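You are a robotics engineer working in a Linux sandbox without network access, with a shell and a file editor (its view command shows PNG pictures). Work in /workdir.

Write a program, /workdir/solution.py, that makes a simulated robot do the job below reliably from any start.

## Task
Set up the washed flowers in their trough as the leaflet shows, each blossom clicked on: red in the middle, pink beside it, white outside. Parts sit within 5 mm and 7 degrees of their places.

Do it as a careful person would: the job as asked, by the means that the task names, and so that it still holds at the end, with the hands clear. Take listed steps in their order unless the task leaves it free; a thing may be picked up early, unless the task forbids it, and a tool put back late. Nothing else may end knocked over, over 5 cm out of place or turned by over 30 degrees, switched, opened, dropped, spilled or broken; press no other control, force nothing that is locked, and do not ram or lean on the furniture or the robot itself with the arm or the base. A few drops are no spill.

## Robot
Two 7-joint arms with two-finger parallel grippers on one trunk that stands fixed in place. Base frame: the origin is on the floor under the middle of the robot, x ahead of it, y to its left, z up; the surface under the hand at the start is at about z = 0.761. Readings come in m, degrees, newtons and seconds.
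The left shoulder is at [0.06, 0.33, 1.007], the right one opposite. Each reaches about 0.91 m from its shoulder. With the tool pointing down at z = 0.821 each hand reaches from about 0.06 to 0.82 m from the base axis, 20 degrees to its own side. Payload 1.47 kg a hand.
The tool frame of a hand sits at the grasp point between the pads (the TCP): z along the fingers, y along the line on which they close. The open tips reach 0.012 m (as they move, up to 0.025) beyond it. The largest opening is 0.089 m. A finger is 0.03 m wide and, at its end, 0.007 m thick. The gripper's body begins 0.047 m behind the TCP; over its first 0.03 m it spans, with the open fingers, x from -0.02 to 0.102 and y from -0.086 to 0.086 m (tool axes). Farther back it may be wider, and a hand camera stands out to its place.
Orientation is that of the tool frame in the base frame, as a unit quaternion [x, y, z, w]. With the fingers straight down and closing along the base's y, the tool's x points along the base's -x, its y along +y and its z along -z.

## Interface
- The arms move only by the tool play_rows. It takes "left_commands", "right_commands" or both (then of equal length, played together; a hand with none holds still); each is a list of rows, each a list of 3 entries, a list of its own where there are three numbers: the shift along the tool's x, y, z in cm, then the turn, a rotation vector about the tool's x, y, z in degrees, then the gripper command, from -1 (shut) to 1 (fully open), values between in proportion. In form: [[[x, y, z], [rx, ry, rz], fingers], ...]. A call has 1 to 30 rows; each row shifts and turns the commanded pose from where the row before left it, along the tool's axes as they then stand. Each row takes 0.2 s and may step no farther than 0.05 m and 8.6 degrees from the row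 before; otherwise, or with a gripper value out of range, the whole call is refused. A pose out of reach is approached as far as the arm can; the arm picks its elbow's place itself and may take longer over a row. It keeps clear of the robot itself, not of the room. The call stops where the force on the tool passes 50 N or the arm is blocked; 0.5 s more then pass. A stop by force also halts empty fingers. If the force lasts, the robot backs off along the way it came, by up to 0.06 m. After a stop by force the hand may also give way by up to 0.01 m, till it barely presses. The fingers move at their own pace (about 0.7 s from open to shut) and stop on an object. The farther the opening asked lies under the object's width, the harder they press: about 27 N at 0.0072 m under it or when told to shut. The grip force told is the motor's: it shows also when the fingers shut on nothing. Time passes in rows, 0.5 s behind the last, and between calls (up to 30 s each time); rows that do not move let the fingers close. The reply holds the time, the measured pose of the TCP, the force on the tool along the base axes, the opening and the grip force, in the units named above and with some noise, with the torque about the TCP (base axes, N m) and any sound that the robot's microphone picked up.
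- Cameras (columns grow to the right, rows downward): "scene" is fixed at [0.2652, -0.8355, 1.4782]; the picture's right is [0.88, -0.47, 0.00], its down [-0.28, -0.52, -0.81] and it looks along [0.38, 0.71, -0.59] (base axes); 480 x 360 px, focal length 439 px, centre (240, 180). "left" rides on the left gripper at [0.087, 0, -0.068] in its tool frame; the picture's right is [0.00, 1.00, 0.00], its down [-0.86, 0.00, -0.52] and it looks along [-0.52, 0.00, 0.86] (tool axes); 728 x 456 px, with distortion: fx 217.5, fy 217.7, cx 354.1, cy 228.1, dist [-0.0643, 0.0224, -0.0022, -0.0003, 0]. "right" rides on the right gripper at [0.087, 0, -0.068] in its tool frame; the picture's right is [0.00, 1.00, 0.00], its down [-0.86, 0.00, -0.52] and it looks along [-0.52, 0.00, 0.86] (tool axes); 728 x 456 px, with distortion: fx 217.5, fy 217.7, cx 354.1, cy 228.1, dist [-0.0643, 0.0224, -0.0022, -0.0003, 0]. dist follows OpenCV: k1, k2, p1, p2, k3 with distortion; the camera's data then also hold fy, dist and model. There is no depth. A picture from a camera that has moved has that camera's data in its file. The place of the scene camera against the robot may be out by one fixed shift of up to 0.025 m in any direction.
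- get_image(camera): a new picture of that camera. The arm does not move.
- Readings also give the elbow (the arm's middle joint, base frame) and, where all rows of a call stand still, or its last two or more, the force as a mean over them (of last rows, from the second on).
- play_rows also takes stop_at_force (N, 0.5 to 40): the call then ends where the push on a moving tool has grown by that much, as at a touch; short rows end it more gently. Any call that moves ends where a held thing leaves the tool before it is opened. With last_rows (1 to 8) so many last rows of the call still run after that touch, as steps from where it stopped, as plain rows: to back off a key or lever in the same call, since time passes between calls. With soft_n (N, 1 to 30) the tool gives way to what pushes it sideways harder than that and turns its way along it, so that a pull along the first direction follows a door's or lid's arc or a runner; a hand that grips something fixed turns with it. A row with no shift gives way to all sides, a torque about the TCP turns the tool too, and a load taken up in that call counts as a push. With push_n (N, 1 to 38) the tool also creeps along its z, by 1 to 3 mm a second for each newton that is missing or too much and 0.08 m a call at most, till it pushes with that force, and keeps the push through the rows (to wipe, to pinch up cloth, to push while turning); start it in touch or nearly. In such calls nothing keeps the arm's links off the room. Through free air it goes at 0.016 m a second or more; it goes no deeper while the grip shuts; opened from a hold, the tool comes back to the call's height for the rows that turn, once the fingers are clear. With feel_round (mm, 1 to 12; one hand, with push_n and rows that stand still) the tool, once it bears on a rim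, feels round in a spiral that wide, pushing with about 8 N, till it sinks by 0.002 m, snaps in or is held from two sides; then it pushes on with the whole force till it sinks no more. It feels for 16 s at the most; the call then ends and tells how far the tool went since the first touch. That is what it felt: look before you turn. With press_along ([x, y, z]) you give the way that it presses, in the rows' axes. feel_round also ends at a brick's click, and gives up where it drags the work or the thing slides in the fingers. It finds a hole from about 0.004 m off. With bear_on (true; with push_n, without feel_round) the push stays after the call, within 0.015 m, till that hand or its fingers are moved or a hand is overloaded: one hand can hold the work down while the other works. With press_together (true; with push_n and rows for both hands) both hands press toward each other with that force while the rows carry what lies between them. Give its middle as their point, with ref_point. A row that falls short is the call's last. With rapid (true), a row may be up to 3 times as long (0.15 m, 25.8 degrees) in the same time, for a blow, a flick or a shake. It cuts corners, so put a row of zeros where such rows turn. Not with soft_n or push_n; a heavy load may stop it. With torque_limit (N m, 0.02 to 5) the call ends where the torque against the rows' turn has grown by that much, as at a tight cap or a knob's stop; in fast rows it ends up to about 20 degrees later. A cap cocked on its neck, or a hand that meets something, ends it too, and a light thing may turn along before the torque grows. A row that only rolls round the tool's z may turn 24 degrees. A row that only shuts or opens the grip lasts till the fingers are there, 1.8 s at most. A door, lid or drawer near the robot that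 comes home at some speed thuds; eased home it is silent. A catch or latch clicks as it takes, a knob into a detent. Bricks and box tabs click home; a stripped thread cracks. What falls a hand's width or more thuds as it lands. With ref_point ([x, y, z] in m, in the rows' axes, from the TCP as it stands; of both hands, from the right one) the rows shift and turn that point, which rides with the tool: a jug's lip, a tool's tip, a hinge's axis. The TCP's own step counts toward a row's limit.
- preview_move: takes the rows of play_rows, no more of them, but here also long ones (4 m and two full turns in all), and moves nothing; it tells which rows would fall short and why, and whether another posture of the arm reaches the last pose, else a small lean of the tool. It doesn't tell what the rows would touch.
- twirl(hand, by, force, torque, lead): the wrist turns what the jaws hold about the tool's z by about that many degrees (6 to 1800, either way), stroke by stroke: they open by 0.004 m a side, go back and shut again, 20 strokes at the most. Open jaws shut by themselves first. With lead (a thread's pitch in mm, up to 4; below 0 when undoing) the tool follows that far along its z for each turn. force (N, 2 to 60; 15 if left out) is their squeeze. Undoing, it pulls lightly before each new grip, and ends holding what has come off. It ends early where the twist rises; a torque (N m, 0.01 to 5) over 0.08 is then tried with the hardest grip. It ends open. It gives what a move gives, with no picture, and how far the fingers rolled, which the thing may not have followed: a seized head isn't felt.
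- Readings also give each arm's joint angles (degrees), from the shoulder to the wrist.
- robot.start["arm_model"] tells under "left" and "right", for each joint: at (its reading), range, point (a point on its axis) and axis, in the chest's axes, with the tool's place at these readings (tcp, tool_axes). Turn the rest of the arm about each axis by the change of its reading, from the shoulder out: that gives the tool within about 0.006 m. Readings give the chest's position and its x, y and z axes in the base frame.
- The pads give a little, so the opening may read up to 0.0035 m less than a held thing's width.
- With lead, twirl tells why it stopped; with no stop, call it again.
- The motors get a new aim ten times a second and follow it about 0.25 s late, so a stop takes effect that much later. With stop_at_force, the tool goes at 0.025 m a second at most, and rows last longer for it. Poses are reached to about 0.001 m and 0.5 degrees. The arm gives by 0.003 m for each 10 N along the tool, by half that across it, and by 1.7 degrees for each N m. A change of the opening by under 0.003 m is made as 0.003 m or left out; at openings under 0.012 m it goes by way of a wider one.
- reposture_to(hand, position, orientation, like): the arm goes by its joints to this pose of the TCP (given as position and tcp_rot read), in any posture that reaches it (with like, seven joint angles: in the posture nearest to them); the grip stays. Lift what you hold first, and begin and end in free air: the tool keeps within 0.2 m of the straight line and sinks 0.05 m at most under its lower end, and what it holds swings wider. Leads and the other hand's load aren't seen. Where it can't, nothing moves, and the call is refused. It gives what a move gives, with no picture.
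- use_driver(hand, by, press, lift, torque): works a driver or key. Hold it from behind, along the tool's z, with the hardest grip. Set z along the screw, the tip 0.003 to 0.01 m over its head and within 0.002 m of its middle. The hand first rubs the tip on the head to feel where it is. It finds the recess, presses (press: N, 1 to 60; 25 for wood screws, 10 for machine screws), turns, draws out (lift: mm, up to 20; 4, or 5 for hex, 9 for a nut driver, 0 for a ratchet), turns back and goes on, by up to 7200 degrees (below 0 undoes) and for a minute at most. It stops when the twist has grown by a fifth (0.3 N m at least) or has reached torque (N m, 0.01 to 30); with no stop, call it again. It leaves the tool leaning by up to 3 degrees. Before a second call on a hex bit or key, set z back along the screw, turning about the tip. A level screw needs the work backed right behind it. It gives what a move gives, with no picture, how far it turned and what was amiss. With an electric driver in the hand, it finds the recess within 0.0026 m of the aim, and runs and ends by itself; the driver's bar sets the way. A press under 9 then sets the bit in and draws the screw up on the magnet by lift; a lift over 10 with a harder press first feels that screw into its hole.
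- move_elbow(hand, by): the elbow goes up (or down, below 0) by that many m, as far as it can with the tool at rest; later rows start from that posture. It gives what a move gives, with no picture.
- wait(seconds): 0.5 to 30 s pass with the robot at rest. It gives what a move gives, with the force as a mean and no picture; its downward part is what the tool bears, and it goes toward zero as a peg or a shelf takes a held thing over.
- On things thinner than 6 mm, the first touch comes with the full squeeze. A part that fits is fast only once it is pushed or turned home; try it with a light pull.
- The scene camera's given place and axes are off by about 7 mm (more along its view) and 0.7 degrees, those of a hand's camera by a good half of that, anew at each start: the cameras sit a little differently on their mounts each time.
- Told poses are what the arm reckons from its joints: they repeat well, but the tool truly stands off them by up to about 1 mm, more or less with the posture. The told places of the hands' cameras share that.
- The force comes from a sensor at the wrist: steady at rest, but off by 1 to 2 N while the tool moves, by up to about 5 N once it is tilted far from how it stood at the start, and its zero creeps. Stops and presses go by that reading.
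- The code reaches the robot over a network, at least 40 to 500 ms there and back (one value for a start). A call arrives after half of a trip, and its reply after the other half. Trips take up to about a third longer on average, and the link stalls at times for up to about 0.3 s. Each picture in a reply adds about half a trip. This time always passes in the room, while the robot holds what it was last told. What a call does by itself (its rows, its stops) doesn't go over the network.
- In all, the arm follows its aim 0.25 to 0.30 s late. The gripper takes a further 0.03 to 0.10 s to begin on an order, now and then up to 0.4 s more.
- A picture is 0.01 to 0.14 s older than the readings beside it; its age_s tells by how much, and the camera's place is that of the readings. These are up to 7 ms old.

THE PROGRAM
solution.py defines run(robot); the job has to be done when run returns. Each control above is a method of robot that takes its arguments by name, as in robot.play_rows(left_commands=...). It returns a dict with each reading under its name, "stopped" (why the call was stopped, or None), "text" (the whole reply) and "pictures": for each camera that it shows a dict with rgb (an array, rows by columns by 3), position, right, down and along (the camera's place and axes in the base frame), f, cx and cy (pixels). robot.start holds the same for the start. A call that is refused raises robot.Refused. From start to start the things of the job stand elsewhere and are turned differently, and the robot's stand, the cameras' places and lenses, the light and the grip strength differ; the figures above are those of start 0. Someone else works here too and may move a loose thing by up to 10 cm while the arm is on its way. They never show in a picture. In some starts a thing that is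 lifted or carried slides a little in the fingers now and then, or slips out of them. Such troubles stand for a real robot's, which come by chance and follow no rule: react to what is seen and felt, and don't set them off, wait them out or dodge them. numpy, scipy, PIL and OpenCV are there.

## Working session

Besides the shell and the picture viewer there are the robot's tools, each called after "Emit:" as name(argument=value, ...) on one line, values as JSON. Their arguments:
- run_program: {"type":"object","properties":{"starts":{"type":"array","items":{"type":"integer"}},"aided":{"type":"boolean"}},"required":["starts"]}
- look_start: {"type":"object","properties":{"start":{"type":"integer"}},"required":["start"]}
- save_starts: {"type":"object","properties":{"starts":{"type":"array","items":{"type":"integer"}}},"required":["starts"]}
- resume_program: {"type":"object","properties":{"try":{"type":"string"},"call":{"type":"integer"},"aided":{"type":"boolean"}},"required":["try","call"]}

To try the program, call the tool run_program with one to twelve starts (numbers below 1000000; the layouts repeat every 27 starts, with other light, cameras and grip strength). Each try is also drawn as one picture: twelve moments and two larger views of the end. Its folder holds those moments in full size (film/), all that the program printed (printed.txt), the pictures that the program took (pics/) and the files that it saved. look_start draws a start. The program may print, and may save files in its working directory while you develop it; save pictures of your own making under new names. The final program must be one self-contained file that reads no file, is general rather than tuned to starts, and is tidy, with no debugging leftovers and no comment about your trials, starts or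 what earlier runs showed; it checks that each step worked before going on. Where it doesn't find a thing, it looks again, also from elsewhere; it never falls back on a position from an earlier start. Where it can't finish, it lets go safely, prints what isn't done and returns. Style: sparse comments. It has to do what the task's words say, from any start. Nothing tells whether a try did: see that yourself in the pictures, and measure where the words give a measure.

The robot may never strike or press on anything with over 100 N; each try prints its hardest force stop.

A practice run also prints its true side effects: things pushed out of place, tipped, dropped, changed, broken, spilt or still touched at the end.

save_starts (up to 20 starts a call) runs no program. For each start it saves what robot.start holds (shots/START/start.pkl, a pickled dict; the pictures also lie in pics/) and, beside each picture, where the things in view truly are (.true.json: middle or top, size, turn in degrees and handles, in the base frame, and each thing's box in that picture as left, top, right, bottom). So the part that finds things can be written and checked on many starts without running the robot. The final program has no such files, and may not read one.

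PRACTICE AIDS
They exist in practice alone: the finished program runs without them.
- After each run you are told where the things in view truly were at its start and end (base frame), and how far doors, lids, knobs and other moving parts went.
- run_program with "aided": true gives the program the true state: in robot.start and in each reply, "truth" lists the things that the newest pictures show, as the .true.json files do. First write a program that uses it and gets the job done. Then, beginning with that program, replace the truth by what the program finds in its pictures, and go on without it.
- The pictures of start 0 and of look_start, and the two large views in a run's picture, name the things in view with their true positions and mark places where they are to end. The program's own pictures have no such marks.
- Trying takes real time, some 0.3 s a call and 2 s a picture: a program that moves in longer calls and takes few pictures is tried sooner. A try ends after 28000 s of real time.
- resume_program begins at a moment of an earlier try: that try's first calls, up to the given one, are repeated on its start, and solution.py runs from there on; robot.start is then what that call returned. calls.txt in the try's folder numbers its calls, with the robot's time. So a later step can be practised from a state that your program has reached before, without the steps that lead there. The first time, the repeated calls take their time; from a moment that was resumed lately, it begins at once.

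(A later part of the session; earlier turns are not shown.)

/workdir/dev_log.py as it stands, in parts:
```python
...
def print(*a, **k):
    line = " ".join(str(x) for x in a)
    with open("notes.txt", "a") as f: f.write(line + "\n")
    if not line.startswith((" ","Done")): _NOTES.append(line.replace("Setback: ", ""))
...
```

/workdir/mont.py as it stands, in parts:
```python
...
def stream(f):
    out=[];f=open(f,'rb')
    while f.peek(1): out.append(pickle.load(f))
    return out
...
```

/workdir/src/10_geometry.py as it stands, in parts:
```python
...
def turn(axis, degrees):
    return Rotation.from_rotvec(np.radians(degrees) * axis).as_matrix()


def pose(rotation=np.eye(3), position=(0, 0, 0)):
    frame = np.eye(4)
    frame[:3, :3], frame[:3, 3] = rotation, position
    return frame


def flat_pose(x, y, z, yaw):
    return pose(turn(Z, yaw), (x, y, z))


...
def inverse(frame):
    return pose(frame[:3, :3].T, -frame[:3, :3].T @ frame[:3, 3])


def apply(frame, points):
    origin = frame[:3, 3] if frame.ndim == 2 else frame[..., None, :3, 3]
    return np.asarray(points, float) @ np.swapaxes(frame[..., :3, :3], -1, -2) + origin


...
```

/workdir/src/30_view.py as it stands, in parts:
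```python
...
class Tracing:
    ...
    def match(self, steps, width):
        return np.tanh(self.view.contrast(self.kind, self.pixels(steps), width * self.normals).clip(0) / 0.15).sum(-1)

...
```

```bash
cd /workdir && cat src/40_parts.py; cat dev_log.py
```

```text
# ---------------------------------------------------------------- shapes of the parts
# The bench frame lies on the board under the trough's middle: x away from the robot, y along the trough.

TROUGH = np.array([27, 92, 45]) * MM
RACKS = [(np.array([15, 265, 15]) * MM, np.array([14, 79, 15]) * MM),
         (np.array([-60, 265, 15]) * MM, np.array([14, 46.5, 15]) * MM)]
PEGS = np.array([(5, -170, 5), (5, -250, 5), (5, -330, 5), (-85, -210, 5), (-85, -290, 5)]) * MM
PLATE = np.array([21, 86, 8]) * MM
MOUTHS = np.array([(0, 0, 76), (0, 34.6, 66), (0, -34.6, 66), (0, 68.3, 55.2), (0, -68.3, 55.2)]) * MM
TUBE_AXES = np.array([turn(X, -lean) @ Z for lean in (0, 11.3, -11.3, 22.6, -22.6)])
TUBE_RADIUS, BORE_RADIUS, BORE_DEPTH = 7.5 * MM, 4.6 * MM, 40 * MM
STEM_LENGTH, STEM_RADIUS, PIN_LENGTH, PIN_RADIUS = 160 * MM, 4 * MM, 10 * MM, 2.8 * MM
SOCKET_RADIUS, HEAD_HEIGHT, LYING_TILT = 6.2 * MM, 27 * MM, 53


def ring(centre, axis, radius, count, outward=1):
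    frame = axis_pose(centre, axis)
    angles = np.linspace(0, 2 * np.pi, count, endpoint=False)
    radial = np.column_stack([np.cos(angles), np.sin(angles), 0 * angles])
    return moved_edges(frame, np.stack([radius * radial, np.cross(Z, radial), outward * radial], 1))


def rod_sides(a, b, radius, view, count):
    side = unit(np.cross(b - a, a - view.position))
    return np.vstack([edge(a + s * radius * side, b + s * radius * side, s * side, count) for s in (-1, 1)])


def rod_end(end, outward, radius, view, arc=35, count=5):
    """The part of a rod's end that stands out against what lies behind it."""
    sight = unit(end - view.position)
    front = unit(across(sight, outward)) * (-1 if sight @ outward > 0 else 1)
    angles = np.radians(np.linspace(-arc, arc, count))[:, None]
    radial = np.cos(angles) * front + np.sin(angles) * np.cross(outward, front)
    return np.stack([end + radius * radial, np.cross(outward, radial), np.tile(outward, (count, 1))], 1)


def top_edges(centre, half, view, inset=0.0):
    """A box's top edges on the sides turned from the camera, or with `inset` its inner rim on the others."""
    edges = []
    for out, run in ((X, Y), (-X, Y), (Y, X), (-Y, X)):
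        middle = centre + half[2] * Z + (np.abs(out) @ half - inset) * out
        length = half @ run - 8 * MM
        if inset or (middle - view) @ out > 0:
            edges.append(edge(middle - length * run, middle + length * run, -out if inset else out,
                              int(length / (6 * MM)) + 5))
    return edges


def along(part, *millimetres):
    """Points on the axis of a stem or blossom, measured from its lower end."""
    return np.squeeze(part[:3, 3] + MM * np.array(millimetres, float)[:, None] * part[:3, 2])


STEM_BALLS = np.vstack([balls_along(3 * MM * Z, 157 * MM * Z, 4.5 * MM, 28),
                        MM * np.array([(0, 0, 82, 8), (0, 0, 93, 12), (0, 0, 106, 16), (0, 0, 118, 18),
                                       (0, 0, 128, 16)])])
HOLDER_BALLS = np.vstack([balls_along(m - 5 * MM * a, m - m[2] / a[2] * a * 0.85, 8 * MM, 7)
                          for m, a in zip(MOUTHS, TUBE_AXES)]
                         + [balls_along((x, -0.082, 0.004), (x, 0.082, 0.004), 6 * MM, 21)
                            for x in (-0.017, -0.006, 0.006, 0.017)])
BLOSSOM_BALLS = np.vstack([MM * np.array([(0, 0, 6, 7), (0, 0, 25, 14)]),
                           np.column_stack([ring(27 * MM * Z, Z, 14 * MM, 10)[:, 0], np.full(10, 10 * MM)])])


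def trough_outline(bench, view):
    eye, half = apply(inverse(bench), view.position), TROUGH * [1, 1, 0.5]
    return moved_edges(bench, np.vstack(top_edges(half[2] * Z, half, eye) + top_edges(half[2] * Z, half, eye, 4.6 * MM)))


def holder_outline(holder, view):
    eye, half = apply(inverse(holder), view.position), PLATE * [1, 1, 0.5]
    plate = top_edges(half[2] * Z, half, eye)
    for out, run in ((X, Y), (-X, Y), (Y, X), (-Y, X)):
        if (eye - out * half) @ out > 0:
            length = run * (half - 5 * MM)
            plate.append(edge(out * half - length, out * half + length, -Z, 10))
    sides, bores = [moved_edges(holder, np.vstack(plate))], []
    for mouth, axis in zip(apply(holder, MOUTHS), TUBE_AXES @ holder[:3, :3].T):
        sides += [rod_sides(mouth - 30 * MM * axis, mouth - 2 * MM * axis, TUBE_RADIUS, view, 7),
                  rod_end(mouth, axis, TUBE_RADIUS, view)]
        if unit(view.position - mouth) @ axis > 0.4:
            bores.append(ring(mouth, axis, BORE_RADIUS, 10))
    sides = np.vstack(sides)
    beside = sides[:, 0] + 3.5 * MM * unit(across(sides[:, 2], unit(sides[:, 0] - view.position)))
    free = Obstacles(groups=[moved_balls(holder, HOLDER_BALLS)]).ranges(view.position, unit(beside - view.position)) > 2
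    return np.vstack([sides[free], *bores])


def foot_outline(stem, view, top=64):
    return np.vstack([rod_sides(*along(stem, 2, top), STEM_RADIUS, view, 14),
                      rod_end(stem[:3, 3], -stem[:3, 2], STEM_RADIUS, view)])


def pin_outline(stem, view):
    return np.vstack([rod_sides(*along(stem, 141, 148), STEM_RADIUS, view, 4),
                      rod_sides(*along(stem, 152, 158), PIN_RADIUS, view, 5),
                      rod_end(along(stem, 160), stem[:3, 2], PIN_RADIUS, view)])


def stem_outline(stem, view):
    return np.vstack([foot_outline(stem, view), pin_outline(stem, view)])


def planted_outline(stem, view):
    return np.vstack([rod_sides(*along(stem, 45, 68), STEM_RADIUS, view, 9), pin_outline(stem, view)])


def socket_outline(blossom, view):
    edges = np.vstack([rod_sides(*along(blossom, 1, 10.5), SOCKET_RADIUS, view, 7),
                       rod_end(blossom[:3, 3], -blossom[:3, 2], SOCKET_RADIUS, view, 60, 9)])
    points = apply(inverse(blossom), edges[:, 0])
    sights = apply(inverse(blossom), view.position) - points
    at_petals = points + sights * ((24 * MM - points[:, 2]) / np.maximum(sights[:, 2], 1e-6))[:, None]
    return edges[norm(at_petals[:, :2], axis=1) > 24 * MM]


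# ---------------------------------------------------------------- finding the parts

def plan_grid(frame, x_range, y_range, z, step):
    x, y = np.meshgrid(np.arange(*x_range, step), np.arange(*y_range, step), indexing="ij")
    return apply(frame, np.stack([x, y, np.full_like(x, z)], -1))


def pooled(views, channel, points, unseen=0.0):
    """A channel's mean at the points over the views that show them."""
    total, count = 1e-3 * unseen, 1e-3
    for view in views:
        pixels = view.project(points)
        clear = sample(view.clear, pixels)
        total, count = total + clear * sample(getattr(view, channel), pixels), count + clear
    return total / count


def best_placing(layers, yaws, step):
    """Slides weighted point patterns over maps; gives the best score, its cell and its yaw."""
    best = (-np.inf, None, None)
    for yaw in yaws:
        score = 0
        for image, points, weight in layers:
            cells = np.round(points @ turn(Z, yaw).T / step).astype(int)[:, :2]
            size = np.abs(cells).max(0)
            kernel = np.zeros(2 * size + 1, np.float32)
            np.add.at(kernel, tuple((cells + size).T), weight / len(cells))
            score = score + cv2.filter2D(image.astype(np.float32), -1, kernel, borderType=cv2.BORDER_REPLICATE)
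        if score.max() > best[0]:
            best = (score.max(), np.unravel_index(score.argmax(), score.shape), yaw)
    return best


def border(centre, half, grow):
    corners = centre + (half + grow) * np.array([(1, 1, 0), (1, -1, 0), (-1, -1, 0), (-1, 1, 0), (1, 1, 0)])
    return np.vstack([np.linspace(a, b, int(norm(b - a) / (2 * MM)) + 1) for a, b in zip(corners, corners[1:])])


def find_bench(view, surface):
    """A rough bench frame, from the trough's bright rim and the two wooden racks."""
    step = 2.5 * MM
    grid = plan_grid(np.eye(4), (0.3, 0.95), (-0.45, 0.7), surface + 0.048, step)
    light, warm = view.at("light", grid), view.at("warm", grid - 0.016 * Z)
    wood = ramp(warm - np.median(warm), 0.1, 0.45)
    layers = [(light, border(0, TROUGH, -2 * MM), 1), (light, border(0, TROUGH, 8 * MM), -1)]
    for centre, half in RACKS:
        layers += [(wood, border(centre, half, -7 * MM), 1), (wood, border(centre, half, 15 * MM), -1)]
    score, cell, yaw = best_placing(layers, np.arange(-30, 31, 2), step)
    return flat_pose(*grid[cell][:2], surface + 0.008, yaw) if score > 0.8 else None


def find_holder(views, bench):
    """The holder standing on the board, or None."""
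    step = 2 * MM

    def layer(z):
        return plan_grid(bench, (-0.24, 0.12), (-0.45, 0.5), z, step)

    grid = layer(PLATE[2])
    plate = pooled(views, "holder_like", grid)
    layers = [(plate, border(0, PLATE, -4 * MM), 0.6), (plate, border(0, PLATE, 5 * MM), -0.6)]
    layers += [(pooled(views, "holder_like", layer(mouth[2] - 5 * MM)), mouth * [(1, 1, 0), (1, -1, 0)], 0.13)
               for mouth in MOUTHS[::2]]
    score, cell, yaw = best_placing(layers, np.arange(-90, 90, 2), step)
    return pose(bench[:3, :3] @ turn(Z, yaw), grid[cell] - PLATE[2] * Z) if score > 0.35 else None


def sighted(view, room, channel, points):
    """A channel's values at the points, and whether the view has room to see them."""
    pixels = view.project(points)
    return sample(getattr(view, channel), pixels), sample(room, pixels) > norm(points - view.position, axis=-1) - 4 * MM


def stem_scores(middles, axes, rooms):
    """How well stems at these places would explain the pictures."""
    core, bare, leafy, ends = np.linspace(3, 157, 20), [5, 20, 35, 50, 65, 155], [100, 110, 120], [-4, -9, 164, 169]
    sides = np.repeat([0, 1, -1, 1, -1, 0], [20, 6, 6, 3, 3, 4]) * 7.5 * MM
    heights = np.concatenate([core, bare, bare, leafy, leafy, ends]) * MM - STEM_LENGTH / 2
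    weights = np.repeat([1 / 20, -0.4 / 12, 0.15 / 6, -0.3 / 4], [20, 12, 6, 4])
    total, count = 0, 1e-3
    for view, room in rooms.items():
        side = unit(np.cross(axes, middles - view.position))
        points = middles[:, None] + heights[:, None] * axes[:, None] + sides[:, None] * side[:, None]
        value, seen = sighted(view, room, "stem_like", points)
        seen = seen * np.where(weights > 0, 0.7 + value / 2, 1.2 - value / 2)
        total, count = total + seen * value, count + seen
    return (total / np.maximum(count, 2)) @ weights


def polish(score, places, axes, rounds, shift, lean, tries=24):
    """Random search that improves several guesses of a place and an axis at once."""
    random, count = np.random.default_rng(0), len(places)
    for scale in np.geomspace(1, 0.15, rounds):
        noise = scale * random.normal(size=(count, tries, 7)) * (np.arange(tries) > 0)[:, None]
        new_places = places[:, None] + shift * (noise[..., :3] + 2 * noise[..., 6:] * axes[:, None])
        new_axes = unit(axes[:, None] + lean * noise[..., 3:6])
        scores = score(new_places.reshape(-1, 3), new_axes.reshape(-1, 3)).reshape(count, tries)
        best = np.arange(count), scores.argmax(1)
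        places, axes = new_places[best], new_axes[best]
    return places, axes, scores[best]


def cloud_of(channel, rooms, floor, heights):
    """The points over a floor grid at which most views find the channel high."""
    cloud = []
    for z in heights:
        points, hits, count = floor.reshape(-1, 3) + z * Z, 0, 0
        for view, room in rooms.items():
            value, seen = sighted(view, room, channel, points)
            hits, count = hits + seen * value, count + seen
        cloud.append(points[(hits > 1.4) & (hits > 0.62 * count)])
    return np.vstack(cloud)


def off_axis(points, part, low, high):
    """The distance of points from a stretch of a part's axis, given in millimetres."""
    local = apply(inverse(part), points)
    return norm(local - np.clip(local[..., 2:], low * MM, high * MM) * Z, axis=-1)


def same_stem(a, b):
    return (off_axis(along(a, *range(0, 161, 8)), b, 0, 160) < 9 * MM).mean() > 0.45


def stem_guesses(rooms, cloud, random):
    """Stems that would run through the cloud, each with its score."""
    def score(middles, axes):
        return stem_scores(middles, axes, rooms)

    a, b = cloud[random.integers(len(cloud), size=(2, 40000))]
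    fitting = np.flatnonzero(np.abs(norm(b - a, axis=1) - 0.1) < 0.06)[:2500]
    if len(fitting) < 10:
        return []
    a, b = a[fitting], b[fitting]
    axes = unit(b - a)
    middles = (a + b) / 2 + axes * ((STEM_LENGTH - norm(b - a, axis=1)) * random.uniform(-0.5, 0.5, len(a)))[:, None]
    scores, picks = score(middles, axes), []
    for _ in range(6):
        best = scores.argmax()
        picks.append(best)
        scores[(norm(middles - middles[best], axis=1) < 0.015) & (np.abs(axes @ axes[best]) > 0.97)] = -1
    middles, axes, scores = polish(score, np.vstack([middles[picks]] * 2), np.vstack([axes[picks], -axes[picks]]),
                                   16, 3 * MM, 0.05)
    return [(scores[i], axis_pose(middles[i] - STEM_LENGTH / 2 * axes[i], axes[i])) for i in np.argsort(-scores)]


def find_stems(rooms, cloud, most):
    """Finds the surest stem and blots it out of the rooms, then the next surest."""
    random, stems = np.random.default_rng(0), []
    for _ in range(most + 3):
        guesses = stem_guesses(rooms, cloud, random) if len(stems) < most and len(cloud) > 15 else []
        guesses = [guess for score, guess in guesses[:4] if score > 0.6]
        if not guesses:
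            break
        for guess in guesses:
            near = sorted(rooms, key=lambda view: norm(view.position - along(guess, 80)))[:len(rooms) // 2]
            fit = Fit(guess, stem_outline, near, "green", [2, 2, 8, 2, 2, 0], STEM_LENGTH / 2)
            if fit.support > 0.45 and not any(same_stem(fit.frame, other) for other in stems):
                stems.append(fit.frame)
                for view, room in rooms.items():
                    view.blot(room, moved_balls(fit.frame, STEM_BALLS))
                break
        cloud = cloud[off_axis(cloud, fit.frame, 0, 160) > 8 * MM]
    return stems


def blossom_scores(heads, axes, rooms):
    """How well blossoms at these places would explain the pictures."""
    first = unit(np.cross(axes, [0.6, 0.79, 0.1]))
    angles = np.linspace(0, 4 * np.pi, 12, endpoint=False)[:, None]
    radii, weights = np.repeat([13 * MM, 33 * MM], 6)[:, None], np.repeat([1 / 6, -0.3 / 6], 6)
    petals = heads[:, None] + radii * (np.cos(angles) * first[:, None] + np.sin(angles) * np.cross(axes, first)[:, None])
    petal, petal_count, socket, socket_count = 0, 0, 0, 0
    for view, room in rooms.items():
        value, seen = sighted(view, room, "petal_like", petals)
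        petal, petal_count = petal + seen * value, petal_count + seen
        feet = heads - (HEAD_HEIGHT - 3 * MM) * axes
        sights = unit(view.position - feet)
        value, seen = sighted(view, room, "stem_like", feet + 4 * MM * unit(across(sights, axes)))
        seen = seen * ramp(-(sights * axes).sum(1), -0.74, -0.62)
        socket, socket_count = socket + seen * value, socket_count + seen
    return (petal / np.maximum(petal_count, 2)) @ weights + socket / np.maximum(socket_count, 2)


def blossom_near(spot, rooms, scatter):
    """The likeliest blossom with its head near the spot, and its score."""
    def score(heads, axes):
        return blossom_scores(heads, axes, rooms) + 0.1 * ramp(axes[:, 2], 0.95, 1)

    rests = [Z] * 8 + [-Z] * 2 + [turn(Z, heading) @ turn(Y, LYING_TILT) @ Z for heading in range(0, 360, 20)]
    axes = np.repeat(rests, 40, 0)
    heads = spot + np.random.default_rng(0).normal(size=axes.shape) * scatter
    best = np.argsort(-score(heads, axes))[:5]
    heads, axes, scores = polish(score, heads[best], axes[best], 8, 2 * MM, 0.1)
    best = scores.argmax()
    axis = Z if axes[best, 2] > 0.96 else axes[best]
    return scores[best], axis_pose(heads[best] - HEAD_HEIGHT * axes[best], axis)


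def find_blossoms(rooms, floor, world):
    """Places over the floor grid that look like blossoms, each with its score."""
    grid, hits, count = floor + 0.022 * Z, 0, 0
    for view, room in rooms.items():
        value, seen = sighted(view, room, "petal_like", grid)
        hits, count = hits + seen * value, count + seen
    likeness = blurred(hits / np.maximum(count, 2.5), 2)
    peaks = (likeness == ndimage.maximum_filter(likeness, 7)) & (likeness > 0.5)
    spots = grid[peaks][np.argsort(-likeness[peaks])]
    spots = spots[world.gaps(np.insert(spots, 3, 10 * MM, axis=1)) > 0]
    return [blossom_near(spot, rooms, 6 * MM) for spot in spots[:16]]


def petal_spots(blossom, *radii):
    return apply(blossom, np.vstack([ring(HEAD_HEIGHT * Z, Z, radius * MM, 12)[:, 0] for radius in radii]))


def petal_colour(blossom, views):
    spots = petal_spots(blossom, 5, 12)
    colours = np.vstack([view.at("rgb", spots)[view.shows(spots)] / view.arm.tint for view in views]) + 2
    redness = np.median(np.log(colours[:, 0] / colours[:, 1])) if len(colours) else 0.0
    return "red" if redness > 0.9 else "pink" if redness > 0.27 else "white"




import pickle as _pickle, time as _time, traceback as _tb, resource as _res, sys as _sys
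_TRUTH, _NOTES, _FITS, _JOB, _CALLS = [], [], [], [], [0]
_say = print
def print(*a, **k):
    line = " ".join(str(x) for x in a)
    with open("notes.txt", "a") as f: f.write(line + "\n")
    if not line.startswith((" ","Done")): _NOTES.append(line.replace("Setback: ", ""))
def _dump(name, x):
    with open(name, "ab") as f: _pickle.dump(x, f)
def _part(p): return p and (type(p).__name__, p.frame, getattr(p, "colour", None))
def _state():
    job = _JOB[-1]
    return dict(call=_CALLS[0], bench=job.bench, holder=job.holder and job.holder.frame, loose=[_part(p) for p in job.loose],
                planted={k: p.frame for k, p in job.planted.items()}, crowned={k: _part(p) for k, p in job.crowned.items()},
                held={a.side: (a.held.name, a.load) for a in job.arms if a.held},
                arms={a.side: dict(lens_fix=a.lens_fix, tint=a.tint, mounts=a.mounts[:9], held=_part(a.held), grasp=a.grasp, opening=a.opening, aim=a.aim) for a in job.arms},
                readings={k: v for k, v in job.left.readings.items() if k not in ("pictures", "truth", "text", "arm_model")})
def _logged_look(self, *a, **k):
    reply = self.robot.get_image(camera=self.side)
    pic = reply["pictures"][self.side]
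    f = _sys._getframe(1); tag = []
    while f: tag.append(f.f_code.co_name); f = f.f_back
    extra = _state()
    _dump("log2.pkl", dict(side=self.side, pic={k: v for k, v in pic.items() if k != "rgb"}, sum=int(pic["rgb"].sum()), fix=self.lens_fix.copy(), tint=self.tint.copy(), tag=[t for t in tag if t not in ("look", "new")][:4], truth=reply.get("truth"), extra=extra, readings=extra["readings"]))
    _TRUTH.append(reply.get("truth"))
    print(f"  [{len(_TRUTH)-1}{self.side[0]} {self.readings['clock']:.0f}]")
    view = View(pic, self); self.mounts.append(view.mount); view.index = len(_TRUTH) - 1
    return view
Arm.look = _logged_look
class _Robot:
    def __init__(s, robot): s._r = robot; s.start = robot.start; s.Refused = robot.Refused
    def __getattr__(s, name):
        def call(**k):
            e = dict(name=name, args=k, state=_state())
            try:
                r = getattr(s._r, name)(**k); _CALLS[0] += 1
                e["reply"] = {k: v for k, v in r.items() if k not in ("pictures", "truth")}
                return r
            except s.Refused as x:
                e["refused"] = str(x); print("  refused", _CALLS[0], name, k.get("hand"), _f(k.get("like", 0)))
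                raise
            finally: _dump("calls.pkl", e)
        return call
def _f(x): return "[" + " ".join("%.1f" % v for v in np.ravel(x)) + "]"
def _err(A, B): return _f(np.r_[step_between(A, B)] * [1e3, 1e3, 1e3, 1, 1, 1])
def _wrap(cls, name, after):
    old = getattr(cls, name)
    def new(self, *a, **k):
        r = old(self, *a, **k); after(self, r, *a, **k); return r
    setattr(cls, name, new)
def _fit(self, r, guess, outline, views, kind, spread, pivot=0, hiders=None):
    name = getattr(outline, "__name__", "foot_")[:-8] or "foot"; views = list(views)
    _FITS.append(dict(name=name, guess=guess, frame=self.frame, views=[v.index for v in views], good=[v.index for v in self.views], spread=spread, pivot=pivot))
    if len(views) < 7: print(f"  fit{len(_FITS)-1} {name} {_err(raised(guess, pivot), raised(self.frame, pivot))} {self.support:.2f} {','.join(str(v.index) + ('' if v in self.views else 'x') for v in views)}")
_wrap(Fit, "__init__", _fit)
_wrap(Job, "__init__", lambda s, r, *a: _JOB.append(s))
_note = Arm.note
def _noted(self, reply, off):
    if reply["stopped"] or reply.get("heard"): print("  stop", self.side[0], reply["clock"], str(reply["stopped"]).split("; the comm")[0].replace("the force on the tool changed by as much as was asked", "touch").replace("it sank and bears again, or is held from two sides", "sank").split("hand): ")[-1][:150], reply.get("heard", ""), reply[self.side + "_width"])
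    _note(self, reply, off)
Arm.note = _noted
_wrap(Job, "lower", lambda s, r, *a, **k: print("  lower", round(r * 1e3, 1)))
_wrap(Job, "take", lambda s, r, arm, part, pick: print("  took", arm.side, part.name, arm.width, "tilt", round(angle(pick.grip[:3, 2], -Z)), "tip", _f(apply(pick.grip, (0, 0, tip_reach(part.size))) * 1e3), "call", _CALLS[0]))
_wrap(Job, "choose", lambda s, r, *a: print("  choose", r.part.name, _f(apply(inverse(s.bench), along(r.part.frame, 0, 160 if r.part.name == "stem" else 27)) * 1e3), r.arm.side, "ASIDE" * r.aside, _f([r.cost, r.pick.cost, r.put.cost]), "call", _CALLS[0]))
def _stock(s, r, views):
    T = {(t["name"], tuple(t["centre"])): t for v in views for t in _TRUTH[v.index] or []}.values()
    def off(p):
        c = along(p.frame, {"stem": 80, "holder": 38}.get(p.name, 19)); d = [norm(c - t["centre"]) for t in T if t["name"].endswith(p.name)]
        return round(min(d) * 1e3) if d else (apply(inverse(s.bench), c)[:2] * 1e3).round().astype(int).tolist()
    print("  stock", " ".join(f"{p.name[0]}{off(p)}" for p in s.loose))
_wrap(Job, "take_stock", _stock)
_run = run
def run(robot):
    t = _time.time(); c = _time.process_time()
    try:
        _run(_Robot(robot))
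    except Exception:
        print("CRASH " + _tb.format_exc()[-600:])
    finally:
        _pickle.dump(_FITS, open("fits.pkl", "wb"))
        _say(" ".join(n + (f" x{_NOTES.count(n)}" if _NOTES.count(n) > 1 else "") for n in dict.fromkeys(_NOTES))[-800:])
        _say("real", round(_time.time() - t), "cpu", round(_time.process_time() - c), "views", len(_TRUTH), "MB", _res.getrusage(_res.RUSAGE_SELF).ru_maxrss // 1024)
```

```bash
cd /workdir && cat off.py cl.py s.sh b.sh n.sh ed.py; ls runs; ps aux | grep -v grep | grep -E "mem.log|while" | head; df -h /workdir | tail -1
```

```text
import glob,pickle,sys,time
from mont import *
for f in sorted(glob.glob('/workdir/src/*.py')): exec(compile(open(f).read(),f,'exec'))
DBG=[]
def DEBUG(*a): DBG.append(a)
np.set_printoptions(suppress=True,precision=2,linewidth=170)
class FakeArm(Arm):
    def __init__(s,side): s.side=side;s.mounts=[];s.lens_fix=np.eye(4);s.tint=np.ones(3,np.float32)
def views(d,usefix=True,only=None):
    arms={s:FakeArm(s) for s in('left','right')};V=[]
    for e in load(d):
        a=arms[e['side']];a.readings=e['readings']
        if usefix: a.lens_fix=e['fix']
        if 'tint' in e: a.tint=e['tint']
        if only is not None and len(V) not in only and len(V)>18: V.append(None);continue
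        v=View(e['pic'],a);a.mounts.append(v.mount);v.index=len(V);v.truth=e['truth'];v.tag=e['tag'];v.rd=e['readings'];v.extra=e.get('extra');V.append(v)
    return V
def truths(V):
    return list({(t['name'],tuple(t['centre'])):t for v in V for t in v.truth}.values())
RUNS=['005_start0','005_start4']+[f'006_start{s}' for s in [1,3,6,7,8,10,16,18,23,24,26]]
def zoom(v,box,k,gamma=.7):
    im=v.rgb[box[1]:box[3],box[0]:box[2],::-1]
    im=cv2.resize((255*(np.clip(im,0,255)/255)**gamma).astype(np.uint8),None,fx=k,fy=k,interpolation=cv2.INTER_CUBIC)
    def draw(P,c=(0,0,255),line=False,r=1):
        uv=(v.project(np.asarray(P).reshape(-1,3))-box[:2]+.5)*k-.5
        if line: cv2.polylines(im,[(uv*16).astype(np.int32)],False,c,1,cv2.LINE_AA,4)
        else:
            for p in uv: cv2.circle(im,(int(p[0]*16),int(p[1]*16)),16*r,c,-1,cv2.LINE_AA,4)
    return im,draw
def around(v,P,w,h,k,gamma=.7):
    u=v.project(np.asarray(P));x=int(np.clip(u[0]-w//2,0,728-w));y=int(np.clip(u[1]-h//2,0,456-h))
    return zoom(v,(x,y,x+w,y+h),k,gamma)

def cviews(d):
    V=views(d);C=pickle.load(open('/workdir/cal.pkl','rb'))
    for v in V: v.arm.lens_fix=C[d,v.arm.side]
    tr=[t for t in truths(V) if t['name']=='flower trough'][0]
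    B=flat_pose(*tr['centre'][:2],(tr['foot_top_z'][0]+tr['centre'][2]-.0225)/2,tr['yaw']+90)
    for side in('left','right'):
        W=[v for v in V if v.arm.side==side];balance(W[0].arm,W,B)
    return V,B
def ortho(v,F,ur,vr,res):
    a,b=np.meshgrid(np.arange(ur[0],ur[1],res)*MM,np.arange(vr[0],vr[1],res)*MM)
    im=v.at('rgb',apply(F,np.stack([a,b,0*a],-1)))[...,::-1]
    im=np.ascontiguousarray((255*(im/255)**.7).astype(np.uint8))
    for x in range(ur[0],ur[1],10):
        for y in range(vr[0],vr[1],10):
            cv2.circle(im,(round((x-ur[0])/res),round((y-vr[0])/res)),2 if x%50==0 and y%50==0 else 1,(0,0,255) if x==0 or y==0 else (255,0,0),-1)
    return im
class FakeRobot:
    class Refused(Exception): pass
    def __init__(s,n): s.start=pickle.load(open(f'/workdir/shots/{n%27}/start.pkl','rb'))
def job_at(d,v):
    J=Job(FakeRobot(int(d.split('start')[1])));x=v.extra;J.left.readings.update(v.rd)
    J.bench=x['bench'];J.holder=None if x['holder'] is None else Holder(x['holder'])
    J.loose=[(Blossom(f,c) if c else globals()[k](f)) for k,f,c in x['loose']];J.planted={k:PlantedStem(f) for k,f in x['planted'].items()};J.crowned={k:Blossom(f[1] if isinstance(f,tuple) else f,COLOURS[k]) for k,f in x['crowned'].items()}
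    return J
class _E:
    def __init__(s,x): s.extra=x;s.rd=x['readings']
def job_call(d,call):
    C=stream(f'/workdir/runs/{d}/calls.pkl');x=[c['state'] for c in C if c['state']['call']==call][0]
    J=job_at(d,_E(x))
    for a in J.arms:
        s=x['arms'][a.side];a.aim=s['aim'];a.opening=s['opening'];a.grasp=s['grasp']
        if s['held']: k,f,c=s['held'];a.held=Blossom(f,c) if c else globals()[k](f)
    return J
from off import *
d=sys.argv[1];t0,t1=map(float,sys.argv[2:4]);f=lambda x:np.round(x).astype(int).tolist()
for c in stream(f'runs/{d}/calls.pkl'):
    s=c['state'];t=s['readings']['clock']
    if t0<=t<=t1 and c['name']!='get_image':
        a=c['args'];h=a.get('hand') or ('left' if 'left_commands' in a else 'right');r=c.get('reply')
        if r: print(s['call']+1,r['clock'],c['name'][:4],h[0],'at',f(apply(inverse(s['bench']),r[h+'_position'])*1e3),'F',f(r[h+'_contact_force']),r[h+'_width'],(f(r[h+'_joint angles']),f(a['like'])) if 'like' in a else '',str(r['stopped'])[:60] if r['stopped'] else '',r.get('heard',''))
        else: print('REF',h[0],f(a['like']))
#!/bin/bash
# summary without fits
./n.sh $1 "${2:-.}" 2000 | sed 's/\[[0-9]*[lr] [0-9]*\]//g' | grep -v "^  fit\|lower\|^$\|^  stop" | head -${3:-40}
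#!/bin/bash
# lines before each setback
for r in "$@"; do echo "== $r"; ./n.sh $r . 2000 | grep -B${B:-4} -m${M:-3} "^Setback\|^While\|CRASH" | sed 's/\(\[[0-9]*[lr] [0-9]*\]\)\{5,\}/[..]/'; done
#!/bin/bash
# n.sh RUN [from-pattern] [lines]
awk '/^  \[/{printf "%s",substr($0,3);next}{print}' /workdir/runs/$1/notes.txt | sed -n "/${2:-.}/,\$p" | head -${3:-60} | cut -c1-230
def sub(f,a,b,n=1):
    import glob
    f=glob.glob('/workdir/src/'+f+'*')[0] if f[0].isdigit() else f
    s=open(f).read(); assert a in s,(f,a); assert n==0 or s.count(a)==1,(s.count(a),a); open(f,'w').write(s.replace(a,b))
def between(f,a,b,new):
    import glob
    f=glob.glob('/workdir/src/'+f+'*')[0] if f[0].isdigit() else f
    s=open(f).read(); i=s.index(a); j=s.index(b,i+1) if b else len(s); open(f,'w').write(s[:i]+new+s[j:])
003_start0
004_start0
005_start0
005_start4
006_start1
006_start10
006_start15
006_start16
006_start18
006_start23
006_start24
006_start26
006_start3
006_start6
006_start7
006_start8
007_start1
007_start3
007_start7
008_start7
009_start1
009_start16
009_start3
009_start7
012_start0
012_start10
012_start2
012_start23
012_start26
012_start4
012_start5
012_start7
012_start8
013_start110
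013_start112
013_start114
013_start117
013_start118
013_start119
013_start120
013_start121
013_start122
013_start123
013_start125
013_start126
/dev/vda        252G  4.7G   77G   6% /
```

```bash
cd /workdir && for r in 013_start110 013_start119 013_start125; do echo == $r; ./n.sh $r "took.*holder" 32 | sed 's/\(\[[0-9]*[lr] [0-9]*\]\)\{5,\}/[..]/' | cut -c1-150; done
```

```text
== 013_start110
  took right holder 0.0153 tilt 0 tip [0.0 0.0 56.0] call 59
[23r 108][24l 119]  fit10 holder [-0.0 0.5 0.7 1.4 0.1 0.1] 0.64 23,24
  fit11 trough [0.8 -2.2 -2.1 -0.0 -0.0 0.2] 0.68 23,24
[25r 122][26l 122]  fit12 holder [0.3 0.9 -0.2 0.2 0.3 0.1] 0.51 25,26
  fit13 trough [-1.9 0.2 2.9 -0.0 0.0 -0.1] 0.60 25,26
[27r 125][28l 125]  fit14 holder [-0.2 -0.6 0.1 0.2 -0.2 0.2] 0.59 27,28
  fit15 trough [-0.2 0.1 0.3 0.0 0.0 0.0] 0.64 27,28
  stop r 132.7 touch  0.0153
  lower 16.4
  stop r 134.3 touch  0.0153
  lower 16.4
[29r 137][30l 139]  fit16 holder [-0.0 0.6 -0.2 -11.7 0.2 -0.7] 0.55 29,30
  fit17 trough [-0.5 0.2 0.5 0.0 -0.0 0.1] 0.75 29x,30
[31l 146]  fit18 holder [0.2 0.8 -0.4 -11.8 0.3 -0.7] 0.50 29,30,31
  fit19 trough [-0.6 0.9 -0.0 -0.0 -0.0 0.2] 0.69 29x,30,31
  fit20 holder [0.3 0.8 -0.6 -11.7 -2.3 0.0] 0.50 30,31
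  fit21 trough [-0.9 0.6 0.2 -0.0 -0.0 0.1] 0.82 30,31
[32r 149][33l 149]  fit22 holder [0.3 0.3 -0.7 -1.3 -0.8 -1.0] 0.52 32,33
  fit23 trough [1.9 1.5 -2.9 -0.0 -0.0 -0.1] 0.59 32x,33
[34l 157]  fit24 holder [-0.7 0.7 -0.3 -1.1 -1.9 -0.4] 0.50 32,33,34
  fit25 trough [1.0 -1.1 -1.5 -0.0 -0.0 0.1] 0.64 32,33,34
  stop r 161.7 touch  0.0153
  lower 35.9
  stop r 163.1 touch  0.0153
  lower 36.7
[35r 165][36l 167]  fit26 holder [0.1 -1.5 0.5 2.5 4.3 0.6] 0.51 35,36
  fit27 trough [1.2 0.0 -2.2 -0.0 -0.0 -0.3] 0.66 35,36
[37r 170][38l 170]  fit28 holder [-0.4 0.2 -0.4 -0.1 -0.6 -0.3] 0.51 37,38
  fit29 trough [-2.2 -0.3 3.4 -0.0 0.0 0.3] 0.61 37,38
[39r 173][40l 173]  fit30 holder [0.1 0.5 0.3 -0.4 -0.1 -0.1] 0.59 39,40
  fit31 trough [-0.3 -0.1 0.5 -0.0 0.0 -0.0] 0.52 39,40
  stop r 178.9 touch  0.0153
== 013_start119
  took left holder 0.0157 tilt 12 tip [1.0 -1.8 56.2] call 61
[23l 132][24r 139]  fit10 holder [-0.9 -2.8 -1.4 2.4 -3.5 0.2] 0.51 23,24
  fit11 trough [-1.4 -0.6 1.2 0.0 -0.0 0.2] 0.73 23x,24
[25r 147]  fit12 holder [-0.4 -2.8 -1.4 2.5 -2.2 0.7] 0.42 23x,24,25x
  fit13 trough [-0.1 -1.4 -0.9 -0.0 -0.0 0.4] 0.72 23,24,25
[26r 156]  fit14 holder [-0.8 -2.9 -1.5 2.7 -2.8 0.5] 0.46 23x,24,25x,26
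  fit15 trough [-0.2 -1.4 -0.8 -0.0 -0.0 0.5] 0.71 23,24,25,26
[27r 161]  fit16 holder [0.2 -2.2 -1.7 1.7 -3.1 -0.6] 0.43 23,24,25x,26,27
  fit17 trough [-0.9 0.2 0.6 -0.0 -0.0 0.4] 0.66 23x,24,25,26,27
  fit18 holder [-0.4 -2.1 -0.9 0.5 -2.9 -2.1] 0.57 24,26,27
  fit19 trough [-1.3 0.1 1.0 -0.0 0.0 0.4] 0.74 24,26,27
[28l 164][29r 164]  fit20 holder [0.0 1.6 0.8 0.8 4.9 2.0] 0.60 28,29
  fit21 trough [0.7 0.6 0.9 0.0 -0.0 -0.6] 0.83 28,29
[30r 170]  fit22 holder [0.6 0.4 0.0 0.4 -0.3 1.2] 0.47 28,29,30x
  fit23 trough [0.9 0.3 -0.2 -0.0 -0.0 -0.2] 0.79 28,29,30
[31r 179]  fit24 holder [0.4 -0.2 0.3 0.9 -0.2 1.4] 0.47 28,29,30,31
  fit25 trough [0.7 0.5 0.3 -0.0 -0.0 -0.2] 0.83 28,29,30,31
  stop l 184.2 touch  0.0157
  lower 37.6
  stop l 185.9 touch  0.0157
  lower 37.5
[32l 188][33r 190]  fit26 holder [-0.1 0.8 -0.3 1.2 0.7 -0.6] 0.43 32x,33
  fit27 trough [-0.2 0.3 0.4 0.0 -0.0 0.1] 0.67 32,33
[34r 199]  fit28 holder [-0.7 0.4 0.4 1.4 0.6 -0.4] 0.48 32x,33,34
  fit29 trough [-0.2 0.2 0.2 -0.0 -0.0 0.2] 0.67 32,33,34
  fit30 holder [-0.9 0.3 0.1 1.0 0.3 -0.6] 0.52 33,34
  fit31 trough [-0.1 -1.0 -0.3 -0.0 -0.0 0.2] 0.73 33,34
[35l 202][36r 202]  fit32 holder [0.5 0.3 -0.7 0.9 5.8 -0.5] 0.54 35x,36
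  fit33 trough [-0.6 1.6 1.2 0.0 0.0 -0.2] 0.77 35,36
[37r 211]  fit34 holder [0.9 0.3 -1.3 0.8 6.2 -0.6] 0.53 35,36,37
  fit35 trough [-0.4 -0.2 0.7 0.0 0.0 -0.2] 0.55 35,36,37
[38l 214][39r 214]  fit36 holder [-0.5 0.8 1.6 1.4 -3.6 0.7] 0.42 38x,39
== 013_start125
  took right holder 0.0152 tilt 0 tip [0.0 0.0 56.0] call 59
[23r 130][24l 140]  fit10 holder [-0.3 -0.3 -1.4 -2.1 -0.0 0.3] 0.64 23,24
  fit11 trough [-1.1 -0.6 -0.4 0.0 -0.0 0.1] 0.69 23,24
[25r 144][26l 144]  fit12 holder [-0.2 0.6 1.0 0.7 -0.0 0.0] 0.61 25,26
  fit13 trough [0.3 -0.1 -0.0 -0.0 -0.0 -0.2] 0.71 25,26
  stop r 151.2 touch  0.0152
  lower 33.7
  stop r 153.3 touch  0.0152
  lower 31.9
[27r 155][28l 158]  fit14 holder [0.7 1.7 -1.2 2.7 0.0 -0.1] 0.64 27,28
  fit15 trough [-1.3 -0.6 0.4 -0.0 -0.0 0.1] 0.69 27,28
[29r 162][30l 162]  fit16 holder [-0.4 0.3 0.6 0.5 0.2 0.0] 0.62 29,30
  fit17 trough [0.4 -0.7 -0.5 0.0 -0.0 -0.1] 0.72 29,30
  stop r 168.8 touch  0.0152
  lower 31.8
  stop r 170.9 touch  0.0152
  lower 29.6
[31r 173][32l 176]  fit18 holder [-0.1 0.1 0.5 3.3 0.2 0.2] 0.62 31,32
  fit19 trough [-1.2 -1.3 -0.3 -0.0 -0.0 0.0] 0.67 31,32
[33r 179][34l 179]  fit20 holder [-0.2 -0.0 0.7 0.1 0.1 0.3] 0.61 33,34
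  fit21 trough [-0.0 -0.8 0.2 -0.0 -0.0 0.1] 0.67 33,34
  stop r 186.7 touch  0.0152
  lower 29.0
  stop r 190.2 touch  0.0152
  lower 18.6
Setback: the holder does not go into the trough.
  stop r 210.4 touch  0.0152
[..]  stock h1 s1 s1 s3 s10 s1 p3 r3 w4 p1 w6
  choose holder [-86.3 -36.5 -0.1 -86.3 -36.7 26.9] left  [1.7 0.6 0.6] call 142
[50l 305][51l 310]  fit29 holder [1.5 0.7 0.4 0.6 -1.5 0.3] 0.70 50,51
[52l 316]  fit30 holder [-0.8 -0.2 -0.2 0.0 0.2 -0.2] 0.88 52
  took left holder 0.0152 tilt 0 tip [0.0 0.0 56.0] call 153
```

```bash
cd /workdir && cat > t3.py <<'E'
from off import *
import os,re
for d in sorted(os.listdir('runs')):
    if not d.startswith(('012','013')): continue
    L=stream(f'runs/{d}/log2.pkl'); txt=open(f'runs/{d}/notes.txt').read().split('Done: holder')[0]
    last=None;prev=None
    for line in txt.splitlines():
        m=re.match(r'  \[(\d+)[lr] ',line)
        if m: last=int(m.group(1))
        if line.startswith('  lower') and last!=prev:
            prev=last
            T={}
            for e in L[last-1:last+1]:
                for t in e['truth']: T[t['name']]=t
            h=[t for n,t in T.items() if 'holder' in n];tr=[t for n,t in T.items() if 'trough' in n]
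            if d=='012_start0': print(h,tr)
            if h and tr:
                h=h[0];tr=tr[0];B=flat_pose(*tr['centre'],tr['yaw']+90)
                if B[0,0]<0: B=B@pose(turn(Z,180))
                b=L[last]['extra']['bench']
                print(d,last,line,apply(inverse(B),h['centre'])*1e3,round((h['yaw']-tr['yaw']+90)%180-90,1),h.get('tilt'),'bench err',(apply(inverse(B),b[:3,3])*1e3+[0,0,22.5]),round(np.degrees(np.arctan2(*(inverse(B)@b)[[1,0],0])),1))
E
python t3.py
```

```text
[{'name': 'stem holder', 'centre': [0.573, -0.023, 0.873], 'size': [0.172, 0.042, 0.076], 'yaw': 92.0, 'tilt': 0, 'foot_top_z': [0.834, 0.911]}] [{'name': 'flower trough', 'centre': [0.573, -0.022, 0.791], 'size': [0.186, 0.056, 0.045], 'yaw': -88.0, 'tilt': 0, 'foot_top_z': [0.769, 0.814]}]
012_start0 24   lower 2.0 [-0.03 -1.   82.  ] 0.0 0 bench err [-0.17 -1.15 -0.18] 0.3
012_start10 24   lower -3.0 [ 0.03 -1.   79.  ] 0.0 1 bench err [ 0.37 -0.45 -0.07] -0.1
012_start2 26   lower 33.4 [-1.07 -1.96 70.  ] 0.0 1 bench err [ 0.41 -0.43  0.19] -0.0
012_start2 30   lower -3.0 [-1.07 -1.96 69.  ] 0.0 1 bench err [ 0.41 -0.43  0.19] -0.0
012_start23 24   lower -0.4 [-0.05 -1.   81.  ] 0.0 1 bench err [-0.33 -0.27 -0.35] 0.3
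012_start26 24   lower -3.0 [ 0.  0. 82.] 0.0 0 bench err [-0.65 -1.36 -1.33] 0.1
012_start5 26   lower -3.0 [-1.1  -0.89 69.  ] 0.0 1 bench err [-0.47 -0.12 -0.67] -0.1
012_start7 27   lower -3.0 [ 0.  0. 82.] 1.0 1 bench err [-0.45 -0.85  0.03] 0.5
012_start8 24   lower 1.6 [ 0.07 -2.   80.  ] 1.0 1 bench err [ 1.09 -0.77 -0.48] 0.7
013_start110 28   lower 16.4 [-1.14 -3.96 71.  ] 0.0 2 bench err [ 0.88 -0.2   0.61] 0.1
013_start110 34   lower 35.9 [-1.    0.03 70.  ] 0.0 4 bench err [0.91 0.8  0.61] 0.1
013_start110 40   lower 31.7 [-0.03 -1.   71.  ] 0.0 2 bench err [0.91 0.8  0.61] 0.1
013_start110 62   lower 38.0 [ 0.93 -2.03 66.  ] 0.0 2 bench err [0.91 0.8  0.61] 0.1
013_start110 68   lower 16.9 [-1.07 -1.96 69.  ] 0.0 1 bench err [0.91 0.8  0.61] 0.1
013_start110 76   lower -3.0 [ 0.93 -2.03 67.  ] 0.0 3 bench err [0.91 0.8  0.61] 0.1
013_start112 25   lower -0.7 [-0.02 -1.   83.  ] 0.0 1 bench err [ 0.28 -1.03  1.18] -0.2
013_start114 24   lower -3.0 [ 0.  0. 83.] 0.0 0 bench err [ 0.5  -1.05  0.51] 0.6
013_start117 24   lower 0.9 [ 0.1   0.99 81.  ] 0.0 1 bench err [ 0.13 -0.29 -0.2 ] 0.1
013_start118 26   lower 18.6 [ 1.07 -1.96 66.  ] 0.0 2 bench err [ 0.26 -1.01 -0.59] -0.1
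013_start118 32   lower -0.8 [-0.93 -2.03 68.  ] -1.0 1 bench err [ 0.26 -1.01 -0.59] -0.1
013_start119 31   lower 37.6 [-0.99  0.1  67.  ] 1.0 3 bench err [ 1.5  -1.21 -0.92] -0.0
013_start119 40   lower 35.7 [ 0.79 -2.09 67.  ] 0.0 3 bench err [ 1.5  -1.21 -0.92] -0.0
013_start119 48   lower 36.4 [-0.99  0.1  67.  ] -1.0 3 bench err [ 1.5  -1.21 -0.92] -0.0
013_start119 72   lower 37.9 [-1.99  0.21 68.  ] -2.0 3 bench err [ 1.5  -1.21 -0.92] -0.0
013_start119 74   lower 37.4 [-1.1  -0.89 73.  ] -3.0 2 bench err [ 1.5  -1.21 -0.92] -0.0
013_start119 77   lower 34.9 [-1.31 -2.88 73.  ] -3.0 3 bench err [ 1.5  -1.21 -0.92] -0.0
013_start119 103   lower 0.2 [-1.08 -0.91 68.  ] 0.0 2 bench err [ 1.52 -1.19 -0.92] 1.0
013_start120 24   lower 2.8 [-0.79 -2.09 81.  ] 0.0 1 bench err [ 0.02 -0.5  -0.62] -0.4
013_start121 24   lower 2.1 [-0.26 -2.99 82.  ] 0.0 0 bench err [-0.46 -1.62 -0.47] -0.1
013_start122 29   lower 4.3 [-1.96  1.07 68.  ] 0.0 4 bench err [-0.51  0.71  0.23] 0.2
013_start123 27   lower 36.1 [-1.1   1.94 68.  ] 0.0 1 bench err [-0.44  0.19 -0.74] 0.3
013_start123 31   lower 35.7 [-1.05  0.95 68.  ] 1.0 0 bench err [-0.44  0.19 -0.74] 0.3
013_start123 35   lower -3.0 [-0.95 -1.05 67.  ] 0.0 0 bench err [-0.44  0.19 -0.74] 0.3
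013_start125 26   lower 33.7 [-1. -2. 68.] 0.0 2 bench err [ 0.02 -0.2  -0.39] 0.2
013_start125 30   lower 31.8 [-1. -1. 69.] 0.0 1 bench err [ 0.02  0.8  -0.39] 0.2
013_start125 34   lower 29.0 [-1. -1. 68.] 0.0 1 bench err [ 0.02  0.8  -0.39] 0.2
013_start125 54   lower 38.4 [ 0.  1. 81.] 0.0 1 bench err [ 1.02  0.8  -0.39] 0.2
013_start125 58   lower 33.4 [-1. -1. 69.] 0.0 1 bench err [ 1.02  0.8  -0.39] 0.2
013_start125 62   lower 33.8 [ 1. -2. 67.] 0.0 2 bench err [ 1.02  0.8  -0.39] 0.2
013_start125 86   lower 1.9 [ 1.  1. 66.] 1.0 1 bench err [ 1.02  0.8  -0.39] 0.2
013_start126 26   lower 2.4 [-0.99  0.1  68.  ] 0.0 3 bench err [ 0.3  -0.92  0.52] 0.1
```

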